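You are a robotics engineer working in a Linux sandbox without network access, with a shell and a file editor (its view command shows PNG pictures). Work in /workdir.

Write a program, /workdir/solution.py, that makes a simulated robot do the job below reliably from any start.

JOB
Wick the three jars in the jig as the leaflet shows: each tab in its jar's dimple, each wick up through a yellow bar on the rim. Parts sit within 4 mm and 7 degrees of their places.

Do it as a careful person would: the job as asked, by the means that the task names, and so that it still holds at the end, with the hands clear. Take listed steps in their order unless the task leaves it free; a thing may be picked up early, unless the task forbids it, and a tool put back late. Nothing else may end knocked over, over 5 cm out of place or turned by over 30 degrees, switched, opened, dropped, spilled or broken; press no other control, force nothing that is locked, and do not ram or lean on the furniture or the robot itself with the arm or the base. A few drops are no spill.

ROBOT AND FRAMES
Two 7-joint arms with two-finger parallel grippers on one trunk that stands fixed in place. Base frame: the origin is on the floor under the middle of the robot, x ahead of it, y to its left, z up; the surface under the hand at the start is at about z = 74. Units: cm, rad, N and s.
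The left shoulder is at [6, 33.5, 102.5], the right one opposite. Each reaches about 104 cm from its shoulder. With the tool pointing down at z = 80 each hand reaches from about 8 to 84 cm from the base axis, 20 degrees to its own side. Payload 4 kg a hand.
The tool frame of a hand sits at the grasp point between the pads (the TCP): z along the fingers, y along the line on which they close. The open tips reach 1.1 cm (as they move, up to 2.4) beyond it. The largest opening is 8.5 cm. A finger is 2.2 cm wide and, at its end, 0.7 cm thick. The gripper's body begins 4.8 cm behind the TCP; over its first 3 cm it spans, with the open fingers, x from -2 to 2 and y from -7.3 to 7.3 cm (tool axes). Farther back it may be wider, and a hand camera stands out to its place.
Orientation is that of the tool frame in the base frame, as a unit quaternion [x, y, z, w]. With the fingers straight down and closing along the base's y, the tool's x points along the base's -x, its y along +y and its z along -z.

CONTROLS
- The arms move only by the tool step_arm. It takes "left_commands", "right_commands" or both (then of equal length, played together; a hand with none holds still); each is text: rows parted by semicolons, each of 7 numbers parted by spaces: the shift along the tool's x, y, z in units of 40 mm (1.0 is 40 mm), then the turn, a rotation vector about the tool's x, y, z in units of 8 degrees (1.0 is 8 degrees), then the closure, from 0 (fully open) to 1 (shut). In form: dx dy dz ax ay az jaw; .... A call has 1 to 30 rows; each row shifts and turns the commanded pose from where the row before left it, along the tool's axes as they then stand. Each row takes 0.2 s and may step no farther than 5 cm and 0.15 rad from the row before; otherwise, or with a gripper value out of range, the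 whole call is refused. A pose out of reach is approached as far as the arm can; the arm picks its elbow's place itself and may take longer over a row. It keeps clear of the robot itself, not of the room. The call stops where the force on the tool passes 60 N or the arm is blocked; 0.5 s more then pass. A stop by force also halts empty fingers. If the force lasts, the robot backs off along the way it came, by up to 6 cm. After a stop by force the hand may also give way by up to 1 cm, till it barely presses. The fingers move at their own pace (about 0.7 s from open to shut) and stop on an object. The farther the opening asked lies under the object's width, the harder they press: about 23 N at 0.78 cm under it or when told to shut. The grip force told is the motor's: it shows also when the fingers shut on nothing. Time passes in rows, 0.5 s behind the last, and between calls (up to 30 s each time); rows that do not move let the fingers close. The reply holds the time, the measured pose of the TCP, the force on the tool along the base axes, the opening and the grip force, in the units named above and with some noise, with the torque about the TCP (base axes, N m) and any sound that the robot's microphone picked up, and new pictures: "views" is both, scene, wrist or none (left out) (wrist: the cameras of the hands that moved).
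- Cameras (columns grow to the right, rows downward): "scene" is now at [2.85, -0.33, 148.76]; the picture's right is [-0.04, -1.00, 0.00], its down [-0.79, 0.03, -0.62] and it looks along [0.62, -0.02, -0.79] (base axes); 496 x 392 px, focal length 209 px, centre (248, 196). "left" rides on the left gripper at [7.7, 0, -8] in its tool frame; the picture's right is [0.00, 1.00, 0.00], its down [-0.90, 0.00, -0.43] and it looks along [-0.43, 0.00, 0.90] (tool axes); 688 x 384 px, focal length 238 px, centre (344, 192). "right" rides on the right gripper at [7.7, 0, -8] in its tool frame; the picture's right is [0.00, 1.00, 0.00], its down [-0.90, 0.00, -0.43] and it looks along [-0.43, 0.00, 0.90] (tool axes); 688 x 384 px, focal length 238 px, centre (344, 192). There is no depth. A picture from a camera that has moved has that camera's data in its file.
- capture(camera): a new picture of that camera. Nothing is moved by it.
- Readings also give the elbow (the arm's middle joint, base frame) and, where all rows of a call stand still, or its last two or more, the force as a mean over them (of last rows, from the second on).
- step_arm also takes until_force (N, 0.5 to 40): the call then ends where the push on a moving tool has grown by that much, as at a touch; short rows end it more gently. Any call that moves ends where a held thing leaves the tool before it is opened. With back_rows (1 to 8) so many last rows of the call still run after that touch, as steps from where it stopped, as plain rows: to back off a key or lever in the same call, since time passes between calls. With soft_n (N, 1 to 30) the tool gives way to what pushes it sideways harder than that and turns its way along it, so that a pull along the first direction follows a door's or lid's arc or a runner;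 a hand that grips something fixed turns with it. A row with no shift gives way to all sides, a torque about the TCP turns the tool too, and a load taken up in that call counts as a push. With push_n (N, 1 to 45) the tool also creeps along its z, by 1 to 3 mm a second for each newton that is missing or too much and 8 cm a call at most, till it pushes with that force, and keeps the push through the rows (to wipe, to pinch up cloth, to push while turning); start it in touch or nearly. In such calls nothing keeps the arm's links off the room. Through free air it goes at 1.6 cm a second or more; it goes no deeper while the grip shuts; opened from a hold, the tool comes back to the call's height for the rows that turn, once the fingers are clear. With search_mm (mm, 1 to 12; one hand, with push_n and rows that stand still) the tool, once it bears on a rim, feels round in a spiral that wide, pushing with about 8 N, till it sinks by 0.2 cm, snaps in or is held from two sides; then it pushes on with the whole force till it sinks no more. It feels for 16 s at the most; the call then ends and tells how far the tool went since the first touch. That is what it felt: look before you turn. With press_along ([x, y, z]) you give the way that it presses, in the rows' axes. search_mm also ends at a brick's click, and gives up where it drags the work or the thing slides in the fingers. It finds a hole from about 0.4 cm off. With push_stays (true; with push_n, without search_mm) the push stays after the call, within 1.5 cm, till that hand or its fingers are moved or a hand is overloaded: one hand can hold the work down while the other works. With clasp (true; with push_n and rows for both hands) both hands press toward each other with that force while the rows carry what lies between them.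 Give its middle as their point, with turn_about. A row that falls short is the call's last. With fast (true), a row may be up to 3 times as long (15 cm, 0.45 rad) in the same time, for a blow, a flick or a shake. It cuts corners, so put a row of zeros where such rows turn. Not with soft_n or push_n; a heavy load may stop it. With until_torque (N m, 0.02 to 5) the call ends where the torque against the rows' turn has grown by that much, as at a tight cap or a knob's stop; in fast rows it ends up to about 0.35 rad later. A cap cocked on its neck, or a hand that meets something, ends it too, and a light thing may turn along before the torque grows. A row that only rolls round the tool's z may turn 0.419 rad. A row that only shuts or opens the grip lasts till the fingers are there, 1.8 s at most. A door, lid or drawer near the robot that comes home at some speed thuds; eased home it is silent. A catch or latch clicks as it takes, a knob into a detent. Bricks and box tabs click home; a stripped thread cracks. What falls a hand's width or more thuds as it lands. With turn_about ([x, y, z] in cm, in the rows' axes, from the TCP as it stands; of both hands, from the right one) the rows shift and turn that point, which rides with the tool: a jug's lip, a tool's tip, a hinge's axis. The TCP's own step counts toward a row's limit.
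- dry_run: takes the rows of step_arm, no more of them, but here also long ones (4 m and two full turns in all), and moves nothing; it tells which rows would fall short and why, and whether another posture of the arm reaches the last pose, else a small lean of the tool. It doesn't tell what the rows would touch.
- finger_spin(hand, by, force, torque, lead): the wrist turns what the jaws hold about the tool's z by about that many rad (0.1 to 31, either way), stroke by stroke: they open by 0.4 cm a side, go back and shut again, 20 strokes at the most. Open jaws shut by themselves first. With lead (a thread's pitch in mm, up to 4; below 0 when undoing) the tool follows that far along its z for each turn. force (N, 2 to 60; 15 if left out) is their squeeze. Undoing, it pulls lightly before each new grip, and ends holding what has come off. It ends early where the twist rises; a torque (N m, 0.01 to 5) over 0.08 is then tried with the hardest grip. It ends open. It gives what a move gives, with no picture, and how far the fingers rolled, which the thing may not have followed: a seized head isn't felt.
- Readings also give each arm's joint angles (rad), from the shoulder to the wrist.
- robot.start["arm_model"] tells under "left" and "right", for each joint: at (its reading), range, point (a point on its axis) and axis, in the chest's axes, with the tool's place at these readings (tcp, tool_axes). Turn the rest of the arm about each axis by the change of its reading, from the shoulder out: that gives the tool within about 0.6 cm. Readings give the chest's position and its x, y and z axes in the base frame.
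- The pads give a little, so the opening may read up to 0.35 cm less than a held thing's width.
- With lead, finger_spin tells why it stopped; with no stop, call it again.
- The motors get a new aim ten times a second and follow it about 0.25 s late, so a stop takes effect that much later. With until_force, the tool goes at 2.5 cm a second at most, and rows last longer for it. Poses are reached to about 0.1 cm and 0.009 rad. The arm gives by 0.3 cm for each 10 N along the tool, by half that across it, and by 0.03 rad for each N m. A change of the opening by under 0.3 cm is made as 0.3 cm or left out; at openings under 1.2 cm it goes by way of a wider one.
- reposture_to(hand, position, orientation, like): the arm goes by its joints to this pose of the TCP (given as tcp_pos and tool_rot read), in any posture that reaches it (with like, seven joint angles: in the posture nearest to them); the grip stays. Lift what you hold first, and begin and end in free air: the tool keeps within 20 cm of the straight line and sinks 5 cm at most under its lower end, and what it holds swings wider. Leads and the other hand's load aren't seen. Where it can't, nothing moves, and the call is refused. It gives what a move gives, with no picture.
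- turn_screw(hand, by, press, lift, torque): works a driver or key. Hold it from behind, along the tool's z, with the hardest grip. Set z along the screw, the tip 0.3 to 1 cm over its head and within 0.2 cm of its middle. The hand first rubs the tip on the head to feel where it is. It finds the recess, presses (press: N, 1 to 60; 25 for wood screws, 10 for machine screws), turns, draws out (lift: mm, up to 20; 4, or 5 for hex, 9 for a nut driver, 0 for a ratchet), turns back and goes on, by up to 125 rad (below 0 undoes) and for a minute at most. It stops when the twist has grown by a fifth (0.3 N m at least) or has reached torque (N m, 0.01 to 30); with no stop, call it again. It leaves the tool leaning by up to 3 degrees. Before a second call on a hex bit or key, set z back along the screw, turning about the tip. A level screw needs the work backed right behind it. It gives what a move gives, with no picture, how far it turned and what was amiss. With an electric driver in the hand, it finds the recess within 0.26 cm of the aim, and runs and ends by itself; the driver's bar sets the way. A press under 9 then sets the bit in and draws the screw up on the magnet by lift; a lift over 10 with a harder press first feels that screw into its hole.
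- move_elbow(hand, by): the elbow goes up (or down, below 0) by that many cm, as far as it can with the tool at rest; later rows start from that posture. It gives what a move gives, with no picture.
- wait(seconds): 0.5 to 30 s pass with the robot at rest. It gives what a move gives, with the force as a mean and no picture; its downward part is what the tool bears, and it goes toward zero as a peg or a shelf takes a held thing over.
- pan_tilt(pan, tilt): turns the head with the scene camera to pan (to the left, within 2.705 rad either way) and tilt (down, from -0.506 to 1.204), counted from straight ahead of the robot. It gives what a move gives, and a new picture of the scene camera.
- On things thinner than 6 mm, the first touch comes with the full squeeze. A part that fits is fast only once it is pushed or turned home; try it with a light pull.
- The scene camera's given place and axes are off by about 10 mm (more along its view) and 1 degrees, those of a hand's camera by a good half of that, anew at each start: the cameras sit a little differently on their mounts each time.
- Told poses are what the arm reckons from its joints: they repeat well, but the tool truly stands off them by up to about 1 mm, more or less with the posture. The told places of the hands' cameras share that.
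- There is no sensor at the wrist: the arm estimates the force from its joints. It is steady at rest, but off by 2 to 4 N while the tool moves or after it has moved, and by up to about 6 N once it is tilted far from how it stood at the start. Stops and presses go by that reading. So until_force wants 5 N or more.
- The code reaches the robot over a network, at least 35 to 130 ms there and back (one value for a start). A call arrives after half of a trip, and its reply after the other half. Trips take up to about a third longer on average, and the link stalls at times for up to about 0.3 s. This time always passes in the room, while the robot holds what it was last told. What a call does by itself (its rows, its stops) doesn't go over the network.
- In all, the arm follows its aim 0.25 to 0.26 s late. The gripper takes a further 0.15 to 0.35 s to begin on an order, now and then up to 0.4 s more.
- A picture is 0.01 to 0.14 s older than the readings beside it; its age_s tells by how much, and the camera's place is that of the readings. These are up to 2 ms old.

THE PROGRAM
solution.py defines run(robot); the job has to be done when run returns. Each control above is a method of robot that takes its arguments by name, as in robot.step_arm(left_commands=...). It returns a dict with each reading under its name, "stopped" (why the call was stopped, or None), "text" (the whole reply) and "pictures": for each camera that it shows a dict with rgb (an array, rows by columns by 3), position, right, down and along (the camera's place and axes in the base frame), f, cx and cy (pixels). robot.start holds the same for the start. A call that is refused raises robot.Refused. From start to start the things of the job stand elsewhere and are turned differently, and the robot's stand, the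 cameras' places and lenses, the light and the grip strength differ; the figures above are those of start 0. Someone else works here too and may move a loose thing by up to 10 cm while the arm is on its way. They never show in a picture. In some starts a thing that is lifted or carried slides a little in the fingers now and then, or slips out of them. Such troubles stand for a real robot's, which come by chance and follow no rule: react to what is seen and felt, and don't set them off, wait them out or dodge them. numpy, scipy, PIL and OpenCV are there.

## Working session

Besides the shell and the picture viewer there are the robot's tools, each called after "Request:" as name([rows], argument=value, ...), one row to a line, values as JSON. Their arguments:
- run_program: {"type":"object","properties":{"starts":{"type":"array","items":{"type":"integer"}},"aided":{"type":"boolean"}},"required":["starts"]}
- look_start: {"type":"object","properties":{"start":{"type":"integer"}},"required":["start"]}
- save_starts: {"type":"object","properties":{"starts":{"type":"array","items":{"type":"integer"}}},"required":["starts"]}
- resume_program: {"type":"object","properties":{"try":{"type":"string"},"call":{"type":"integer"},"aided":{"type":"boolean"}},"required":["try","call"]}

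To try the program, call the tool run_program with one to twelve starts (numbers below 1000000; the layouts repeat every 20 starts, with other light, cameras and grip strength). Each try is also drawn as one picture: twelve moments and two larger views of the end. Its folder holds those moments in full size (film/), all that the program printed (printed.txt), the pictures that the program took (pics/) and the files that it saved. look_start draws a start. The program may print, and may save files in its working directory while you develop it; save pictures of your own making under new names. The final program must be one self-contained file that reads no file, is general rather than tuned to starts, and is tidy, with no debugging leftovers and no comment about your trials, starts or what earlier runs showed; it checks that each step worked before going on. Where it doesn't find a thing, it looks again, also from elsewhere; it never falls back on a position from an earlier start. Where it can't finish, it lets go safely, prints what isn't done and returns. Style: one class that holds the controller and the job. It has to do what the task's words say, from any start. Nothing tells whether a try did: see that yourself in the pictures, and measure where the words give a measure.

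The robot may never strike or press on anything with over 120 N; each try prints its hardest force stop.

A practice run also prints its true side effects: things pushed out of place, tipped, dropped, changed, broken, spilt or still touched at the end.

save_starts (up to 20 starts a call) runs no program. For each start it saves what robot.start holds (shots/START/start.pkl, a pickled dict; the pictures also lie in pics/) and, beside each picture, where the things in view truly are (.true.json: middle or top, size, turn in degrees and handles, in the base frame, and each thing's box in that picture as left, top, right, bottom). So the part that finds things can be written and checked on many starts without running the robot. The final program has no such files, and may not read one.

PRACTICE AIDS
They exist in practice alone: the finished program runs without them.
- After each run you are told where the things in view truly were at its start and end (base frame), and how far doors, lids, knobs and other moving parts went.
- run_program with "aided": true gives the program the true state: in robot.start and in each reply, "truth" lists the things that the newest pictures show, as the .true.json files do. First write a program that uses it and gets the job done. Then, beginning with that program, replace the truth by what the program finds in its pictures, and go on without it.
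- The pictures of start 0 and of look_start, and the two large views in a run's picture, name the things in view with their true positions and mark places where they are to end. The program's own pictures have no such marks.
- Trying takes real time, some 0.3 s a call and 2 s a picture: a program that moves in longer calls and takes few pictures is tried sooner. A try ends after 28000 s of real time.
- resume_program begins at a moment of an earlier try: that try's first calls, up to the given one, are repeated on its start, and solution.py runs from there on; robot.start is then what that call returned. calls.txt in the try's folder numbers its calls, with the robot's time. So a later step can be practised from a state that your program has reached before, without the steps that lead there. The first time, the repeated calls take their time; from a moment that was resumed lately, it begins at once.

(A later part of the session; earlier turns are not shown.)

View /workdir/m.png

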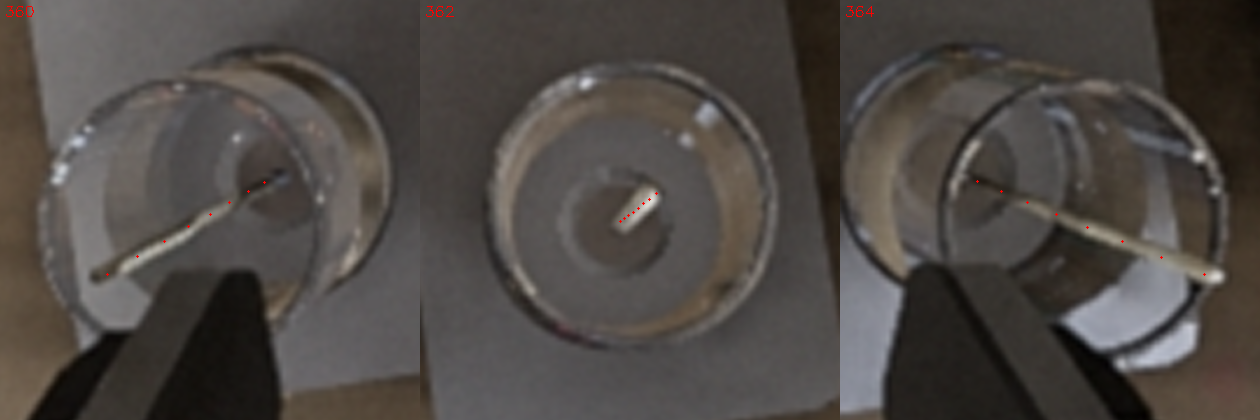

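Request:
run_program(starts=[111,108], aided=true)

```text
start 111: the program ran to its end; ended at 208 s after 67 calls; force stops 0; side effects: none; picture: runs/022_start111/film.png
truly, at the start (base frame, cm): jar jig middle [63.9, 11.8, 75.3], turned -162.0 degrees; candle jar middle [48.1, 33.9, 76.9], turned 123.0 degrees; tabbed wick middle [68.3, -15.0, 78.7], turned -90.0 degrees; centring bar middle [58.8, -15.5, 75.1], turned -5.0 degrees; candle jar middle [59.7, 32.9, 77.3], turned -93.0 degrees; tabbed wick middle [68.3, -22.0, 78.7], turned -90.0 degrees; centring bar middle [58.8, -22.0, 75.1], turned 3.0 degrees; candle jar middle [68.4, 37.6, 77.3], turned -93.0 degrees; tabbed wick middle [68.3, -29.0, 78.7], turned -90.0 degrees; centring bar middle [45.1, -19.9, 74.7], turned -115.0 degrees; jar tray middle [63.4, 38.3, 74.6], turned -93.0 degrees; wick tray middle [62.8, -22.0, 74.6], turned -90.0 degrees
truly, at the end (base frame, cm): jar jig middle [63.9, 11.8, 75.3], turned -162.0 degrees; candle jar middle [45.7, 22.7, 76.9], turned 114.0 degrees; centring bar middle [58.8, -15.5, 75.1], turned -5.0 degrees; candle jar middle [59.7, 32.9, 77.3], turned -93.0 degrees; centring bar middle [58.8, -22.0, 75.1], turned 3.0 degrees; candle jar middle [68.4, 37.6, 77.3], turned -93.0 degrees; centring bar middle [43.7, -22.8, 74.7], turned -115.0 degrees; jar tray middle [63.4, 38.3, 74.6], turned -93.0 degrees; wick tray middle [62.8, -22.0, 74.6], turned -90.0 degrees
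16 t48 nudging bar[45.16 -19.89 74]t0y-116 R[47.66 -14.77 76.63][45.91 -18.36 76.63]
33 t106 NUDGED [45.16 -19.89 74.75] -> [43.41 -23.49 74.75] [58.83 -22.04 75.15] [58.88 -15.49 75.15] [43.85 -
49 t144 nudging left jar[48.18 33.90 74]t0y0 R[49.15 39.39 76.86][46.98 27.08 76.86]
66 t205 NUDGED [48.18 33.90 76.90] -> [46.01 21.59 76.90] [68.39 37.57 77.30] [59.64 32.86 77.30] [45.65 22.62

start 108: the program ran to its end; ended at 202 s after 67 calls; force stops 0; side effects: none; picture: runs/022_start108/film.png
truly, at the start (base frame, cm): jar jig middle [53.9, 9.5, 75.3], turned -156.0 degrees; candle jar middle [57.3, 32.9, 77.3], turned -65.0 degrees; tabbed wick middle [68.3, -15.0, 78.7], turned -90.0 degrees; centring bar middle [59.0, -18.6, 75.1], turned 43.0 degrees; candle jar middle [59.3, 44.2, 77.3], turned -18.0 degrees; tabbed wick middle [68.3, -22.0, 78.7], turned -90.0 degrees; centring bar middle [49.1, -24.9, 74.8], turned -91.0 degrees; candle jar middle [69.9, 38.1, 77.3], turned -93.0 degrees; tabbed wick middle [68.3, -29.0, 78.7], turned -90.0 degrees; centring bar middle [58.8, -28.5, 75.1], turned 7.0 degrees; wick tray middle [62.8, -22.0, 74.6], turned -90.0 degrees; jar tray middle [64.9, 38.9, 74.6], turned -93.0 degrees
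truly, at the end (base frame, cm): jar jig middle [53.9, 9.5, 75.3], turned -156.0 degrees; candle jar middle [57.3, 32.9, 77.3], turned -65.0 degrees; tabbed wick middle [68.3, -15.0, 78.7], turned -90.0 degrees; centring bar middle [59.0, -18.6, 75.1], turned 43.0 degrees; candle jar middle [59.3, 44.2, 77.3], turned -18.0 degrees; tabbed wick middle [68.3, -22.0, 78.7], turned -90.0 degrees; centring bar middle [49.1, -24.9, 74.8], turned -91.0 degrees; candle jar middle [67.7, 34.6, 77.3], turned -80.0 degrees; tabbed wick middle [68.3, -29.0, 78.7], turned -90.0 degrees; centring bar middle [59.1, -27.9, 75.1], turned -7.0 degrees; wick tray middle [62.8, -22.0, 74.6], turned -90.0 degrees; jar tray middle [64.9, 38.9, 74.6], turned -93.0 degrees
16 t48 nudging bar[58.75 -28.60 74.40]t0y5 R[53.77 -31.51 77.03][57.38 -29.80 77.03]
33 t108 NUDGED [58.75 -28.60 75.15] -> [62.37 -26.89 75.15] [59.06 -27.97 75.15] [59.07 -18.54 75.15] [48.85 -
49 t146 nudging left jar[69.83 38.02 74.40]t0y0 R[72.52 42.27 77.18][68.68 39.05 77.18]
66 t198 NUDGED [69.83 38.02 77.30] -> [66 34.80 77.30] [67.74 34.47 77.30] [59.40 44.16 77.30] [57.34 32.87 77
```

```bash
cd /workdir && cat build.sh && wc -l src/*.py && cat src/a_head.py src/b1_views.py
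```

```text
#!/bin/sh
# ./build.sh [extra dev files]
cat src/a_head.py src/b1_views.py src/b2_find.py src/b3_scan.py src/c_motion.py src/d_look.py src/e_job.py "$@" > solution.py && python -m pyflakes solution.py 2>/dev/null | head; python -c "import ast;ast.parse(open('solution.py').read())"; wc -l solution.py
  145 src/a_head.py
  183 src/b1_views.py
  219 src/b2_find.py
  200 src/b3_scan.py
  230 src/c_motion.py
  287 src/d_look.py
  455 src/e_job.py
   28 src/z_drop.py
   70 src/z_log.py
   11 src/z_nudge.py
 1828 total
"""Wick three candle jars: jars into the jig, wicks into the jars, bars over the wicks.

Lengths are in cm, angles in rad, places in the base frame unless a name says otherwise.
"""
import itertools
from types import SimpleNamespace as Record

import cv2
import numpy as np
from scipy import ndimage
from scipy.spatial.transform import Rotation

# The parts.
TRAY_HALF, TRAY_FLOOR, TRAY_LIP = np.array([12.5, 11.0]), 0.4, 1.3
JIG_HALF, JIG_HEIGHT = np.array([13.5, 4.75]), 2.6
POCKET_PITCH, POCKET_FLOOR, POCKET_MOUTH = 8.5, 1.2, 3.0
JAR_RADIUS, JAR_HEIGHT, JAR_LABEL, DIMPLE_FLOOR = 2.8, 5.8, (1.67, 3.67), 0.6
WICK_LENGTH, WICK_WIDTH, TAB_RADIUS = 8.6, 0.3, 1.0
BAR_HALF, BAR_HEIGHT, BAR_FEET = np.array([3.7, 0.8]), 1.5, 0.5
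BAR_END = np.array([(BAR_HALF[0], y, z) for y in np.linspace(-0.35, 0.35, 5) for z in np.linspace(0.6, 1.4, 5)])
LEAFLET_HALF, LEAFLET_HEIGHT, LEAFLET_SLOPE = 26.0, 27.0, 0.35
# Each body as half sizes of a rectangle, a radius around that, and a height.
BODIES = {"tray": (TRAY_HALF, 0.0, TRAY_LIP), "jig": (JIG_HALF, 0.0, JIG_HEIGHT),
          "jar": (np.zeros(2), JAR_RADIUS, JAR_HEIGHT), "wick": (np.zeros(2), 0.6, WICK_LENGTH),
          "bar": (BAR_HALF, 0.0, BAR_HEIGHT)}
KINDS = ("jar", "wick", "bar")

# The robot.
HANDS = ("left", "right")
HAND_FOR = {"jar": "left", "wick": "right", "bar": "right"}
SIDE = {"left": 1, "right": -1}
FULL_GAP = 8.5
CAMERA = np.array([7.7, 0.0, -8.0])
TRAVEL_HEIGHT = 17.5
TRIES = 12
# Views of a point for the left hand, mirrored for the right: heading and lean of the tool in
# degrees, and the camera's offset from the point.
OVERVIEW = [(0, 25, (0, 0, 38))]
VANTAGES = [(0, 25, (0, 0, 32)), (70, 25, (7, -3, 28)), (110, 0, (-2, 8, 28)), (0, 42, (-7, 0, 28)),
            (-70, 10, (0, -9, 28))]
INSPECTION = [(0, 25, (-4, 11, 29)), (0, 30, (-11, 0, 29)), (0, 25, (-4, -11, 29))]
UP = np.array([0.0, 0.0, 1.0])
DEG = np.pi / 180


def unit(v):
    return v / np.linalg.norm(v, axis=-1, keepdims=True)


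def turn(rotvec):
    return Rotation.from_rotvec(rotvec).as_matrix()


def rotvec(matrix):
    return Rotation.from_matrix(matrix).as_rotvec()


def level(angle):
    """The horizontal unit vector at this bearing."""
    return np.stack([np.cos(angle), np.sin(angle), np.zeros_like(angle)], -1)


def spin(yaw):
    return turn(np.multiply.outer(yaw, UP))


def bearing(v):
    return np.arctan2(v[..., 1], v[..., 0])


def tilt(axes):
    return np.arccos(np.clip(axes[2, 2], -1, 1))


def wrap(angle, period=2 * np.pi):
    return (angle + period / 2) % period - period / 2


def tool_axes(heading, lean):
    """Fingers down, leaning toward `heading`, with the camera on that side of the hand."""
    x = np.cos(lean) * level(heading) + np.sin(lean) * UP
    z = np.sin(lean) * level(heading) - np.cos(lean) * UP
    return np.stack([x, np.cross(z, x), z], -1)


def tip_reach(gap):
    """How far the finger tips stand beyond the TCP; they swing on links of 5.7 cm."""
    return np.sqrt(5.7 ** 2 - (gap / 2 - 0.5) ** 2) - 3.3


def hand_hull(gap):
    """Points on the outside of fingers, body and camera, in the tool frame."""
    tip, half = tip_reach(gap), gap / 2
    knuckle = 4.6 + 0.32 * gap
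    slabs = [(tip, 1.1, half, half + 0.7), (tip - 0.5, 1.1, half, half + 0.7),
             (tip - 1.1, 1.1, half, half + 1.35), (tip - 2.2, 1.1, half, half + 1.4),
             (tip - 3.7, 1.4, half, half + 2.0), (-4.8, 2.0, 0.0, knuckle - 0.8),
             (-6.3, 2.0, 0.0, knuckle), (-7.8, 3.8, 0.0, knuckle), (-10.5, 3.8, 0.0, 4.0),
             (-14.0, 4.6, 0.0, 4.6), (-20.0, 5.5, 0.0, 5.5), (-27.0, 6.0, 0.0, 6.0)]
    points = [(x, side * y, z) for z, wide, inner, outer in slabs for side in (-1, 1)
              for x in np.linspace(-wide, wide, 5)
              for y in np.linspace(inner, outer, 2 + int(outer - inner))]
    points += [(x, y, z) for x, z in ((5.5, -8.0), (7.7, -7.5), (9.8, -7.5), (10.5, -10.5))
               for y in np.linspace(-6.5, 6.5, 11)]
    return np.array(points)


def beside(thing, points):
    """Signed distance of points from a thing's outline, seen along its own z."""
    half, radius, _ = BODIES[thing.kind]
    out = np.abs((points - thing.at) @ thing.axes[:, :2]) - half
    return np.linalg.norm(np.maximum(out, 0), axis=-1) + np.minimum(out.max(-1), 0) - radius


def distance_to(thing, points):
    """Roughly how far points are from a thing; below zero inside it."""
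    x, y, z = np.moveaxis((points - thing.at) @ thing.axes, -1, 0)
    if thing.kind == "leaflet":
        return np.max([LEAFLET_SLOPE * z - x, np.abs(y) - LEAFLET_HALF, z - LEAFLET_HEIGHT], 0)
    out = beside(thing, points)
    if thing.kind == "tray":
        out = np.abs(out + 0.35) - 0.35
    return np.maximum(out, np.maximum(-z, z - BODIES[thing.kind][2]))


def middle(thing):
    return thing.at + thing.axes[:, 2] * BODIES[thing.kind][2] / 2


def outline(thing):
    """Points all over a thing's sides."""
    half, radius, height = BODIES[thing.kind]
    ways = level(np.arange(0, 360, 45) * DEG)
    ring = radius * ways + np.sign(ways.round(3)) * [*half, 0]
    return thing.at + np.concatenate([ring + z * UP for z in np.linspace(0, height, 5)]) @ thing.axes.T


def half_height(kind, axes):
    half, radius, height = BODIES[kind]
    return np.abs(axes[2]) @ [*half, height / 2] + radius * np.sin(tilt(axes))


def heights(thing):
    """The heights of a thing's lowest and highest point."""
    return middle(thing)[2] + half_height(thing.kind, thing.axes) * np.array([-1, 1])


# ---------------------------------------------------------------------- pictures


def blur(image, sigma):
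    return cv2.GaussianBlur(image, (0, 0), sigma)


def place_camera(view, mount):
    """Put a view's camera where it is told to be, corrected by the mount's shift and turn."""
    place, axes = view.told
    view.place, view.axes = place + axes @ mount[:3], axes @ turn(mount[3:])
    return view


def project(view, points):
    seen = (points - view.place) @ view.axes
    return view.f * seen[..., :2] / np.maximum(seen[..., 2:], 0.5) + view.centre


def rays(view, pixels):
    flat = (pixels - view.centre) / view.f
    return unit(np.concatenate([flat, np.ones_like(flat[..., :1])], -1) @ view.axes.T)


def on_plane(view, pixels, height):
    """Where the rays through these pixels meet a level plane."""
    ways = rays(view, pixels)
    return view.place + ways * (height - view.place[2]) / np.minimum(ways[..., 2:], -0.05)


def pick(image, pixels, how=cv2.INTER_LINEAR):
    """The image's values at these pixels; zero outside."""
    flat = pixels.reshape(-1, 2).astype(np.float32)
    padded = np.concatenate([flat, np.zeros((-len(flat) % 512, 2), np.float32)])
    values = cv2.remap(image, padded.reshape(-1, 512, 2), None, how)
    return values.reshape(len(padded), -1)[:len(flat)].reshape(pixels.shape[:-1] + image.shape[2:])


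def in_sight(view, points):
    return pick(view.free, project(view, points), cv2.INTER_NEAREST) > 0


def grid(centre, half, step, height):
    """A level lattice of points; its first index runs along x."""
    half = np.broadcast_to(half, 2)
    x, y = (centre[i] + step * np.arange(-int(half[i] / step), int(half[i] / step) + 1)
            for i in range(2))
    return np.stack(np.broadcast_arrays(x[:, None], y[None], height), -1)


def peak_offset(before, at, after):
    return (before - after) / (2 * np.minimum(before - 2 * at + after, -1e-9))


def hide_hand(view, margin):
    """Mark the pixels that the hand's own fingers and body leave free."""
    view.free = np.zeros(view.rgb.shape[:2], np.uint8)
    view.free[4:-4, 4:-4] = 1
    if view.tool is None:
        return view
    place, axes = view.tool
    tip, half = tip_reach(view.gap), view.gap / 2
    knuckle = 4.6 + 0.32 * view.gap
    pad = [(tip, 1.1, half, half + 0.7), (tip - 1.1, 1.1, half, half + 1.35),
           (tip - 3.8, 1.1, half, half + 1.4)]
    link = [(tip - 3.7, 1.9, half, half + 1.2), (-6.6, 1.9, 0.8, 2.2)]
    outer = [(tip - 3.5, 1.4, half + 0.7, half + 2.0), (-6.0, 1.7, 2.0, knuckle + 0.7),
             (-7.5, 1.7, 1.0, knuckle + 0.7)]
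    palm = [(-6.2, 3.6, 0.0, 1.2), (-8.0, 3.8, 0.0, 3.8)]
    for piece in (pad, link, outer, palm):
        for side in (-1, 1):
            corners = np.array([(x, side * y, z) for z, wide, *ys in piece
                                for x in (-wide, wide) for y in ys])
            hull = cv2.convexHull(np.round(project(view, place + corners @ axes.T)).astype(np.int32))
            cv2.fillPoly(view.free, [hull], 0)
            cv2.polylines(view.free, [hull], True, 0, 2 * margin)
    return view


def tint(view, wood):
    """Colour channels in which the table's wood reads zero."""
    red, green, blue = np.moveaxis(view.log - wood.astype(np.float32), 2, 0)
    view.teal, view.yellow = green - red, (red + green) / 2 - blue
    view.colour = np.dstack([view.light, 1.5 * view.teal, 1.5 * view.yellow])
    view.bright_yellow = np.log((np.exp((red + green) / 2) + 50) / (np.exp(blue) + 50))
    return view


def wood_colour(views, table):
    """The table's colour in these views, apart from its brightness."""
    points = grid((55.0, 0.0), (22.0, 45.0), 1.0, table)
    colours = np.concatenate([pick(view.log, project(view, points))[in_sight(view, points)]
                              for view in views])
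    colours -= colours.mean(1, keepdims=True)
    return np.median(colours[colours[:, 0] - colours[:, 1] > -0.15], 0)


def make_view(picture, mount, tool=None, gap=None):
    """A picture with its camera and, for a hand's camera, that hand's pose and opening."""
    told = (np.array(picture["position"], float),
            np.array([picture["right"], picture["down"], picture["along"]], float).T)
    view = Record(told=told, f=float(picture["f"]), rgb=np.asarray(picture["rgb"]), tool=tool, gap=gap,
                  centre=np.array([picture["cx"], picture["cy"]]) - 0.5)
    view.log = np.log(blur(view.rgb.astype(np.float32), 0.6) + 12)
    view.light = view.log.mean(2)
    return hide_hand(place_camera(view, mount), 4)


def match_specks(views, centre, height, reach):
    """Pixels (speck, view, 2) at which specks of the work surface appear, and which were seen."""
    step, patch = 0.09, 12
    reach = int(reach / step)
    points = grid(centre, 26.0, step, height)
    plans, usable = [], []
    for view in views:
        plan = blur(pick(view.light, project(view, points), cv2.INTER_CUBIC), 1.0)
        plans.append(plan - blur(plan, 6.0))
        usable.append(cv2.erode(in_sight(view, points).astype(np.uint8),
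                                np.ones((3 * patch, 3 * patch)), borderValue=0))
    inside = np.zeros_like(usable[0])
    inside[reach + patch:-reach - patch, reach + patch:-reach - patch] = 1
    pixels, seen = [], []
    for first in (0, 1):
        corners = cv2.goodFeaturesToTrack(plans[first], 200, 0.005, 12, blockSize=9,
                                          mask=usable[first] * inside)
        for j, i in corners[:, 0].astype(int):
            template = plans[first][i - patch:i + patch + 1, j - patch:j + patch + 1]
            pixels.append(np.zeros((len(views), 2)))
            seen.append(np.zeros(len(views), bool))
            for k, view in enumerate(views):
                wide = patch + reach
                fit = cv2.matchTemplate(plans[k][i - wide:i + wide + 1, j - wide:j + wide + 1],
                                        template, cv2.TM_CCOEFF_NORMED)
                a, b = np.unravel_index(fit.argmax(), fit.shape)
                if (fit[a, b] > 0.8 and 0 < min(a, b) and max(a, b) < 2 * reach
                        and usable[k][i + a - reach, j + b - reach]):
                    shift = [a - reach + peak_offset(*fit[a - 1:a + 2, b]),
                             b - reach + peak_offset(*fit[a, b - 1:b + 2]), 0]
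                    pixels[-1][k], seen[-1][k] = project(view, points[i, j] + step * np.array(shift)), True
    enough = np.sum(seen, 1) >= 3
    return np.array(pixels)[enough], np.array(seen)[enough]


def triangulate(views, pixels, seen):
    square, right = 0.0, 0.0
    for k, view in enumerate(views):
        ways = rays(view, pixels[:, k])
        across = (np.eye(3) - ways[:, :, None] * ways[:, None]) * seen[:, k, None, None]
        square, right = square + across, right + across @ view.place
    return np.linalg.solve(square + 1e-9 * np.eye(3), right[..., None])[..., 0]


def settle(misfit, start, scales):
    """Parameters that make a misfit small and stay near zero; misses beyond each scale count little."""
    best, nudges = np.array(start, float), 0.01 * np.eye(len(start))
    for scale in scales:
        miss = misfit(best)
        slopes = np.stack([misfit(best + nudge) - miss for nudge in nudges]) / 0.01
        weighted = slopes / (1 + (miss / scale) ** 2)
        best = best - np.linalg.solve(weighted @ slopes.T + np.eye(len(best)), weighted @ miss + best)
    return best


def calibrate(views, centre, height):
    """The camera's mount that makes these views agree, the specks' places and the misfit in pixels."""
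    change, spread, noise = np.zeros(6), np.repeat([0.6, 0.6 * DEG], 3), 0.3

    def misfit(change):
        for view in views:
            place_camera(view, change * spread)
        specks = triangulate(views, pixels, seen)
        misses = np.stack([project(view, specks) for view in views], 1) - pixels
        return misses[seen].ravel() / noise

    for reach, scales in ((3.5, np.geomspace(15, 1.5, 12)), (0.6, np.geomspace(3, 1, 8))):
        pixels, seen = match_specks(views, centre, height, reach)
        change = settle(misfit, change, scales)
        left = noise * np.median(np.abs(misfit(change)))
    for view in views:
        hide_hand(view, 4)
    return change * spread, triangulate(views, pixels, seen), left
```

```bash
cd /workdir && cat src/b2_find.py src/b3_scan.py
```

```text
# ---------------------------------------------------------------------- shapes in pictures


def circle(radius, height, count, centre=0.0):
    """Points and tangents of a level circle in a part's own frame."""
    angles = (np.arange(count) + 0.5) * 2 * np.pi / count
    return np.stack([radius * level(angles) + [centre, 0.0, height], level(angles + np.pi / 2)])


def line(start, end, count):
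    points = np.linspace(start, end, count)
    return np.stack([points, np.broadcast_to(unit(points[-1] - points[0]), points.shape)])


def edge(view, before, at, after):
    step = np.linalg.norm(pick(view.colour, before) - pick(view.colour, after), axis=-1)
    return step / (step + 0.2)


def stripe(view, before, at, after):
    before, at, after = (pick(view.colour, pixels) for pixels in (before, at, after))
    step = np.linalg.norm(at - (before + after) / 2, axis=-1)
    return step / (step + 0.12)


def even_stripe(view, before, at, after):
    """A stripe with much the same colour on both sides."""
    before, at, after = (pick(view.colour, pixels) for pixels in (before, at, after))
    step = np.linalg.norm(at - (before + after) / 2, axis=-1) - 0.4 * np.linalg.norm(before - after, axis=-1)
    return step / (np.abs(step) + 0.12)


def dark_stripe(view, before, at, after):
    before, at, after = (pick(view.light, pixels) for pixels in (before, at, after))
    step = np.maximum(np.minimum(before, after) - at, 0)
    return step / (step + 0.15)


def trace(views, contours, at, axes):
    """How well a part's contours show, from 0 to 1, for a batch of its poses.

    A contour is a curve, the measure to take across it, and how far to either side to look.
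    """
    total, count = 0.0, 0.0
    for curve, measure, width in contours:
        points, tangents = curve[:, None] @ np.swapaxes(axes, -1, -2)
        points = points + at[:, None]
        for view in views:
            pixels = project(view, points)
            way = (project(view, points + 0.2 * tangents) - pixels) / 0.2
            scale = view.f / np.maximum((points - view.place) @ view.axes[:, 2], 1.0)
            length = np.linalg.norm(way, axis=-1) + 1e-6
            side = way[..., ::-1] * [1, -1] * (np.hypot(width * scale, 1.3) / length)[..., None]
            weight = pick(view.free, pixels, cv2.INTER_NEAREST) * np.minimum(2.5 * length / scale, 1) ** 2
            total = total + (weight * measure(view, pixels - side, pixels, pixels + side)).sum(1)
            count = count + weight.sum(1)
    return total / np.maximum(count, 0.33 * len(views) * sum(c[0].shape[1] for c in contours))


def rim_contours(count=64):
    rim = JAR_HEIGHT - 0.05
    return [(circle(JAR_RADIUS - 0.16, rim, count), stripe, 0.2),
            (circle(JAR_RADIUS + 0.04, rim, count * 2 // 3), edge, 0.0)]


def dark_rim_contours(count=64):
    return [(circle(JAR_RADIUS - 0.13, JAR_HEIGHT - 0.05, count), dark_stripe, 0.22)]


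def jar_contours(count=40):
    """Foot, label and rim, which show however a jar lies."""
    return [(circle(JAR_RADIUS, z, count), edge, 0.0) for z in (0.05, *JAR_LABEL, JAR_HEIGHT)]


def tab_contours(count=32):
    return [(circle(TAB_RADIUS, 0.1, count), edge, 0.0)]


def stick_contours(count=28, low=1.0):
    return [(line(low * UP, (WICK_LENGTH - 0.3) * UP, count), even_stripe, 0.25)]


def wick_contours(count=40):
    return tab_contours(count // 2) + stick_contours(count)


def pocket_contours(slots, count=40):
    return [(circle(POCKET_MOUTH, JIG_HEIGHT, count, slot * POCKET_PITCH), edge, 0.0) for slot in slots]


def jig_contours(empty):
    """The jig's upper outline and the mouths of its empty pockets."""
    (long, wide), top = JIG_HALF, JIG_HEIGHT
    sides = [line((1 - long, s * wide, top), (long - 1, s * wide, top), 36) for s in (-1, 1)]
    sides += [line((s * long, 1 - wide, top), (s * long, wide - 1, top), 24) for s in (-1, 1)]
    return [(np.concatenate(sides, 1), edge, 0.0)] + pocket_contours(empty)


def climb(score, start, step, halvings=5):
    """The nearest summit of a score that takes batches of parameters, and its height."""
    best, step = np.array(start, float), np.array(step, float)
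    moves = np.stack(np.meshgrid(*[[0, -1, 1]] * len(best), indexing="ij"), -1).reshape(-1, len(best))
    for _ in range(halvings + 1):
        for _ in range(4):
            values = score(best + moves * step)
            best = best + moves[values.argmax()] * step
            if values.argmax() == 0:
                break
        step = step / 2
    return best, values.max()


def fit_contours(views, contours, at, axes, spread):
    """Fit contours near a pose; `spread` is how far it may shift and turn, by base axis."""
    spread = np.array(spread, float)
    free = np.flatnonzero(spread)
    pivot = np.concatenate([curve[0] for curve, _, _ in contours]).mean(0)
    lever = max(np.linalg.norm(curve[0] - pivot, axis=1).max() for curve, _, _ in contours)

    def poses(values):
        change = np.zeros((len(values), 6))
        change[:, free] = values
        turned = turn(change[:, 3:]) @ axes
        return at + axes @ pivot + change[:, :3] - turned @ pivot, turned

    def score(values):
        return trace(views, contours, *poses(values)) - 0.04 * ((values / spread[free]) ** 2).sum(1)

    starts = np.zeros((13 * 13, len(free)))
    starts[:, :2] = grid((0, 0), 6, 1, 0.0).reshape(-1, 3)[:, :2] * spread[:2] / 4
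    best, _ = climb(score, starts[score(starts).argmax()], np.repeat([0.12, 0.15 / lever], 3)[free], 3)
    at, axes = poses(best[None])
    return at[0], axes[0], trace(views, contours, at, axes)[0]


def sweep(views, contours, points):
    """How well the contours of an upright part show at each point of a lattice."""
    flat = points.reshape(-1, 3)
    return np.concatenate([trace(views, contours, flat[i:i + 2000], np.eye(3))
                           for i in range(0, len(flat), 2000)]).reshape(points.shape[:-1])


def summits(values, apart, count):
    """Indices of the highest local maxima of a map, the best first."""
    found = np.argwhere(values == ndimage.maximum_filter(values, 2 * apart + 1))
    return [tuple(i) for i in found[np.argsort(-values[tuple(found.T)])][:count]]


def bar_blocks():
    """The corners of the bar's body and of its two feet."""
    arc = 0.4 * level(np.array([0, 45, 90]) * DEG)[:, :2] + BAR_HALF - 0.4
    body = [(a * x, b * y, z) for x, y in arc for a in (-1, 1) for b in (-1, 1)
            for z in (BAR_FEET, BAR_HEIGHT)]
    feet = [[(side * x, y, z) for x in (0.8, 2.25) for y in (-0.55, 0.55) for z in (0.0, 1.0)]
            for side in (-1, 1)]
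    return [np.array(block) for block in (body, *feet)]


BAR_BLOCKS = bar_blocks()


def bar_hulls(view, at, axes):
    """Corners and outward normals of the polygons that make up a bar's silhouette."""
    hulls = [cv2.convexHull(project(view, at + block @ axes.T).astype(np.float32))[:, 0]
             for block in BAR_BLOCKS]
    return [(hull, unit(np.roll(hull, -1, 0) - hull)[:, ::-1] * [1, -1]) for hull in hulls]


def beyond(hulls, pixels):
    """How far these pixels lie outside all of the polygons."""
    return np.min([(pixels @ normals.T - (hull * normals).sum(1)).max(1) for hull, normals in hulls], 0)


def yellow_borders(view, at, axes, reach):
    """Where the yellow ends near the visible silhouette of a bar at this pose, and how clearly."""
    hulls, scale = bar_hulls(view, at, axes), view.f / np.linalg.norm(at - view.place)
    pixels, outward = [], []
    for hull, normals in hulls:
        ring = np.concatenate([hull, hull[:1]])
        ends = np.concatenate([[0], np.cumsum(np.linalg.norm(np.diff(ring, axis=0), axis=1))])
        marks = np.arange(0, ends[-1], 0.2 * scale)
        pixels.append(np.stack([np.interp(marks, ends, column) for column in ring.T], 1))
        outward.append(normals[np.searchsorted(ends, marks, "right") - 1])
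    pixels, outward = np.concatenate(pixels), np.concatenate(outward)
    keep = (beyond(hulls, pixels) > -0.1) & (pick(view.free, pixels, cv2.INTER_NEAREST) > 0)
    if not keep.any():
        return np.zeros((0, 2)), np.zeros(0)
    offsets = np.arange(-reach * scale - 2, reach * scale + 2.1, 0.5)
    probes = pixels[keep, None] + offsets[:, None] * outward[keep, None]
    profile = pick(view.bright_yellow, probes)
    step = profile[:, :-6] - profile[:, 6:]
    clarity = step / (np.abs(step) + 0.1) * np.clip(profile[:, :-6] / 0.15, 0, 1)
    best = (clarity + 0.1 * step - 0.1 * np.abs(offsets[3:-3]) / (reach * scale)).argmax(1)
    rows = np.arange(len(best))
    return probes[rows, best + 3], np.maximum(clarity[rows, best], 0)


def fit_bar(views, at, axes, spread):
    """Fit a bar to its yellow borders; `spread` is how far it may shift and turn, by base axis."""
    spread, centre, change = np.array(spread, float), at + axes[:, 2], np.zeros(6)

    def pose(change):
        turned = turn(change[3:] * spread[3:]) @ axes
        return centre + change[:3] * spread[:3] - turned[:, 2], turned

    def misses(change):
        return np.concatenate([beyond(bar_hulls(view, *pose(change)), pixels)
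                               / (0.8 + 0.04 * view.f / np.linalg.norm(centre - view.place))
                               for view, (pixels, _) in zip(views, borders)])

    for reach, scales in ((0.8, (5.0, 3.0, 2.0)), (0.4, (2.0, 1.0)), (0.25, (1.0, 1.0))):
        borders = [yellow_borders(view, *pose(change), reach) for view in views]
        clarity = np.concatenate([clarity for _, clarity in borders])
        if len(clarity) < 25:
            return at, axes, 0.0
        change = settle(lambda change: misses(change) * clarity, change, scales)
    return (*pose(change), np.mean(np.minimum(clarity / 0.7, 1) * np.exp(-misses(change) ** 2 / 2)))


# ---------------------------------------------------------------------- searching the table


def mean_over(views, points, channel):
    """The mean of a channel over the views that see each point, and how many do."""
    total, count = 0.0, 0
    for view in views:
        pixels = project(view, points).astype(np.float32)
        seen = pick(view.free, pixels, cv2.INTER_NEAREST)
        total, count = total + seen * pick(channel(view), pixels), count + seen
    return total / np.maximum(count, 1), count


def find_trays(views, table):
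    """Centre and yaw of each teal tray that is seen whole, from right to left."""
    step = 0.25
    points = grid((60.0, 0.0), (35.0, 70.0), step, table + TRAY_LIP - 0.2)
    teal = mean_over(views, points, lambda view: view.teal)[0] > 0.3
    labels, count = ndimage.label(ndimage.binary_opening(teal, iterations=2))
    trays = []
    for label in range(1, count + 1):
        centre, size, angle = cv2.minAreaRect(points[labels == label][:, :2].astype(np.float32))
        if np.abs(np.sort(size) - 2 * np.sort(TRAY_HALF)).max() < 2.0:
            trays.append((np.array([*centre, table]), (angle + 90 * (size[0] < size[1])) * DEG))
    return sorted(trays, key=lambda tray: tray[0][1])


def find_border(views, start, way, span, length, measure):
    """The clearest straight border on the table that crosses a path: a point, its bearing, a score."""
    curve = line((0.0, -length / 2, 0.0), (0.0, length / 2, 0.0), 40)
    far, yaw = (a.ravel() for a in np.meshgrid(np.arange(0, span, 0.15), np.arange(-14, 15, 0.7) * DEG))
    places = start + np.outer(far, level(way))
    scores = trace(views, [(curve, measure, 0.1)], places, spin(way + yaw))
    return places[scores.argmax()], way + yaw[scores.argmax()], scores.max()


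def to_paper(view, before, at, after):
    """A step to something lighter and less brown on the curve's right."""
    step = (pick(view.colour, before) - pick(view.colour, after)) @ np.float32([1.0, 0.0, -1.0])
    return step / (np.abs(step) + 0.3)


def find_jig(views, table, centre, half, empty, filled):
    """The jig, with jars in the filled slots: its place, axes and score."""
    step = 0.25
    points = grid(centre, np.add(half, POCKET_PITCH), step, table)
    mouths = sweep(views, pocket_contours([0], 16), points)
    rims = sweep(views, rim_contours(14), points + POCKET_FLOOR * UP) if filled else None
    places, yaws = [], []
    for yaw in np.arange(-90, 90, 2) * DEG:
        pitch = POCKET_PITCH / step * level(yaw)[:2]
        rows = sum(ndimage.shift(rims if slot in filled else mouths, -slot * pitch, order=1)
                   for slot in (-1, 0, 1))
        for i in summits(rows, 8, 6):
            places.append(points[i])
            yaws.append(yaw)
    contours, axes = jig_contours(empty), spin(np.array(yaws))
    return best_of(fit_contours(views, contours, places[i], axes[i], (0.6, 0.6, 0, 0, 0, 0.06))
                   for i in np.argsort(-trace(views, contours, np.array(places), axes))[:5])


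def find_upright(views, contours, points):
    """Fits of an upright, round part at the likeliest points of a lattice."""
    scores = sweep(views, contours(14), points)
    return [fit_contours(views, contours(), points[i], np.eye(3), (0.4, 0.4, 0, 0, 0, 0))
            for i in summits(scores, 8, 10)]


def find_rods(volume, points, length, count):
    """Middles and directions of straight rods that lie in the highs of a volume."""
    corner, step = points[0, 0, 0], points[1, 0, 0, 0] - points[0, 0, 0, 0]

    def way(angles):
        return np.cos(angles[:, 1:]) * level(angles[:, 0]) + np.sin(angles[:, 1:]) * UP

    def along(rods, share=1.0):
        spots = rods[:, None, :3] + np.linspace(-0.5, 0.5, 15)[:, None] * share * length * way(rods[:, 3:])[:, None]
        return ndimage.map_coordinates(volume, np.moveaxis((spots - corner) / step, -1, 0), order=1).mean(1)

    angles = np.array([(yaw, rise) for rise in np.arange(0, 90, 7) * DEG
                       for yaw in np.arange(0, 2 * np.pi, 7 * DEG / np.cos(rise))])
    seeds = []
    for i in summits(volume, 3, 150):
        rods = np.column_stack([np.tile(points[i], (len(angles), 1)), angles])
        scores = along(rods, 0.5)
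        seeds.append((scores.max(), rods[scores.argmax()]))
    found = []
    for score, seed in sorted(seeds, key=lambda seed: -seed[0]):
        if score < 0.2 or len(found) == count:
            break
        if any(abs((seed[:3] - at) @ to) < length / 2 + 0.3
               and np.linalg.norm(np.cross(seed[:3] - at, to)) < 3 * step for at, to in found):
            continue
        slid = seed + np.outer(np.linspace(-0.5, 0.5, 21) * length, [*way(seed[None, 3:])[0], 0, 0])
        rod = climb(along, slid[along(slid).argmax()], (step, step, step, 0.06, 0.06), 2)[0]
        found.append((rod[:3], way(rod[None, 3:])[0]))
    return found


def lattice(centre, half, step, low, high):
    return np.stack([grid(centre, half, step, z) for z in np.arange(low, high, step)], 2)


def best_of(fits):
    return max(fits, key=lambda fit: fit[2])


def resting_bars(views, spot, yaw, support):
    """Fits of a bar that rests on each of its long faces in turn, or on an edge and its feet."""
    for roll, doubt in ((0, 0), (90, 0), (180, 0), (270, 0), (60, 0.03), (300, 0.03)):
        axes = spin(yaw) @ turn([roll * DEG, 0, 0])
        at = spot - axes[:, 2] * BAR_HEIGHT / 2
        at[2] = support - (np.concatenate(BAR_BLOCKS) @ axes[2]).min()
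        at, axes, score = fit_bar(views, at, axes, (1, 1, 0, 0, 0, 0.3))
        yield at, axes, score - doubt


def find_bars(views, centre, half, table, support):
    """Fits of bars that rest on any of their long faces, or lie aslant."""
    points = lattice(centre, half, 0.4, table, table + 12)
    share, count = mean_over(views, points, lambda view: (view.yellow > 0.3).astype(np.float32))
    volume = ndimage.gaussian_filter(((share > 0.75) & (count > 1)).astype(np.float32), 1.2)
    fits = []
    for spot, way in find_rods(volume, points, 2 * BAR_HALF[0], 8):
        tries = list(resting_bars(views, spot, bearing(way), support(spot)))
        for quarter in range(4):
            axes = spin(bearing(way)) @ turn([0, -np.arcsin(way[2]), 0]) @ turn([quarter * np.pi / 2, 0, 0])
            at, axes, score = fit_bar(views, spot - axes[:, 2] * 0.9, axes, (1, 1, 1, 0.2, 0.2, 0.3))
            tries.append((at, axes, score - 0.2))
        fits.append(best_of(tries))
    return fits


def pointing(way):
    """Axes with z along this way and y level."""
    return spin(bearing(way)) @ turn([0, np.arccos(np.clip(way[2], -1, 1)), 0])


def find_fallen_wicks(views, centre, half, table):
    """Fits of wicks that lie or lean in any direction."""
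    def thin_lights(view):
        rise = cv2.morphologyEx(view.light, cv2.MORPH_TOPHAT, np.ones((7, 7)))
        return blur(rise / (rise + 0.15), 0.8)

    points = lattice(centre, half, 0.2, table, table + 11)
    share, count = mean_over(views, points, thin_lights)
    fits = []
    for spot, way in find_rods(share * (count > 2), points, WICK_LENGTH - 0.6, 10):
        ends = [(spot + (slide - WICK_LENGTH / 2) * to, pointing(to))
                for to in (way, -way) for slide in np.arange(-1.5, 1.6, 0.15)]
        at, axes = (np.array(column) for column in zip(*ends))
        best = trace(views, wick_contours(), at, axes).argmax()
        at, axes, score = fit_contours(views, wick_contours(), at[best], axes[best], (0.4, 0.4, 0.4, 0.1, 0.1, 0))
        fits.append((at, pointing(axes[:, 2]), score))
    return fits


def label_shows(views, at, axes):
    """How clearly a jar at this pose shows its cream label against the glass above it, from 0 to 1."""
    outward = level(np.arange(0, 360, 10) * DEG) @ axes.T
    label, glass = (at + JAR_RADIUS * outward + z * axes[:, 2] for z in (np.mean(JAR_LABEL), 4.6))
    marks = [0.0]
    for view in views:
        facing = ((unit(view.place - label) * outward).sum(1) > 0.25) & in_sight(view, label)
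        light, teal, yellow = pick(view.colour, project(view, label)).T
        cream = (np.abs(teal - 0.15) < 0.25) & (np.abs(yellow + 0.2) < 0.35)
        marks.extend((cream * np.clip((light - pick(view.light, project(view, glass))) / 0.2, 0, 1))[facing])
    return np.mean(marks)


def find_fallen_jars(views, centre, half, table):
    """Fits of jars that lie or lean in any direction."""
    def edges(view):
        steep = np.linalg.norm(cv2.morphologyEx(view.colour, cv2.MORPH_GRADIENT, np.ones((3, 3))), axis=-1)
        return blur(steep / (steep + 0.3), 1.0)

    step, margin, lifts = 0.3, 15, 10
    points = lattice(centre, half + margin * step, step, table, table + 11.7)
    volume = mean_over(views, points, edges)[0]
    size, rings = len(volume) - 2 * margin, np.concatenate([curve[0] for curve, _, _ in jar_contours(14)])
    best, ways = np.zeros((size, size)), np.zeros((size, size, 2, 3))
    for lean in np.arange(18, 100, 12) * DEG:
        for yaw in np.arange(0, 2 * np.pi, 12 * DEG / np.sin(lean)):
            way = np.sin(lean) * level(yaw) + np.cos(lean) * UP
            foot = JAR_RADIUS * np.sin(lean) * UP - JAR_HEIGHT / 2 * way * [1, 1, 0]
            cells = np.round((foot + rings @ pointing(way).T) / step).astype(int) + [margin, margin, 0]
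            scores = sum(volume[i:i + size, j:j + size, k:k + lifts] for i, j, k in cells)
            better = scores.max(2) > best
            best[better], ways[better, 0] = scores.max(2)[better], way
            ways[better, 1] = foot + np.outer(scores.argmax(2)[better] * step, UP)
    fits = []
    for i, j in summits(best, 5, 8):
        way, foot = ways[i, j]
        foot = foot + points[i + margin, j + margin, 0]
        for at, to in ((foot, way), (foot + sum(JAR_LABEL) * way, -way)):
            at, axes, score = fit_contours(views, jar_contours(), at, pointing(to), (0.5, 0.5, 0.5, 0.15, 0.15, 0.15))
            fits.append((at, pointing(axes[:, 2]), score + 0.3 * label_shows(views, at, axes)))
    return fits
```

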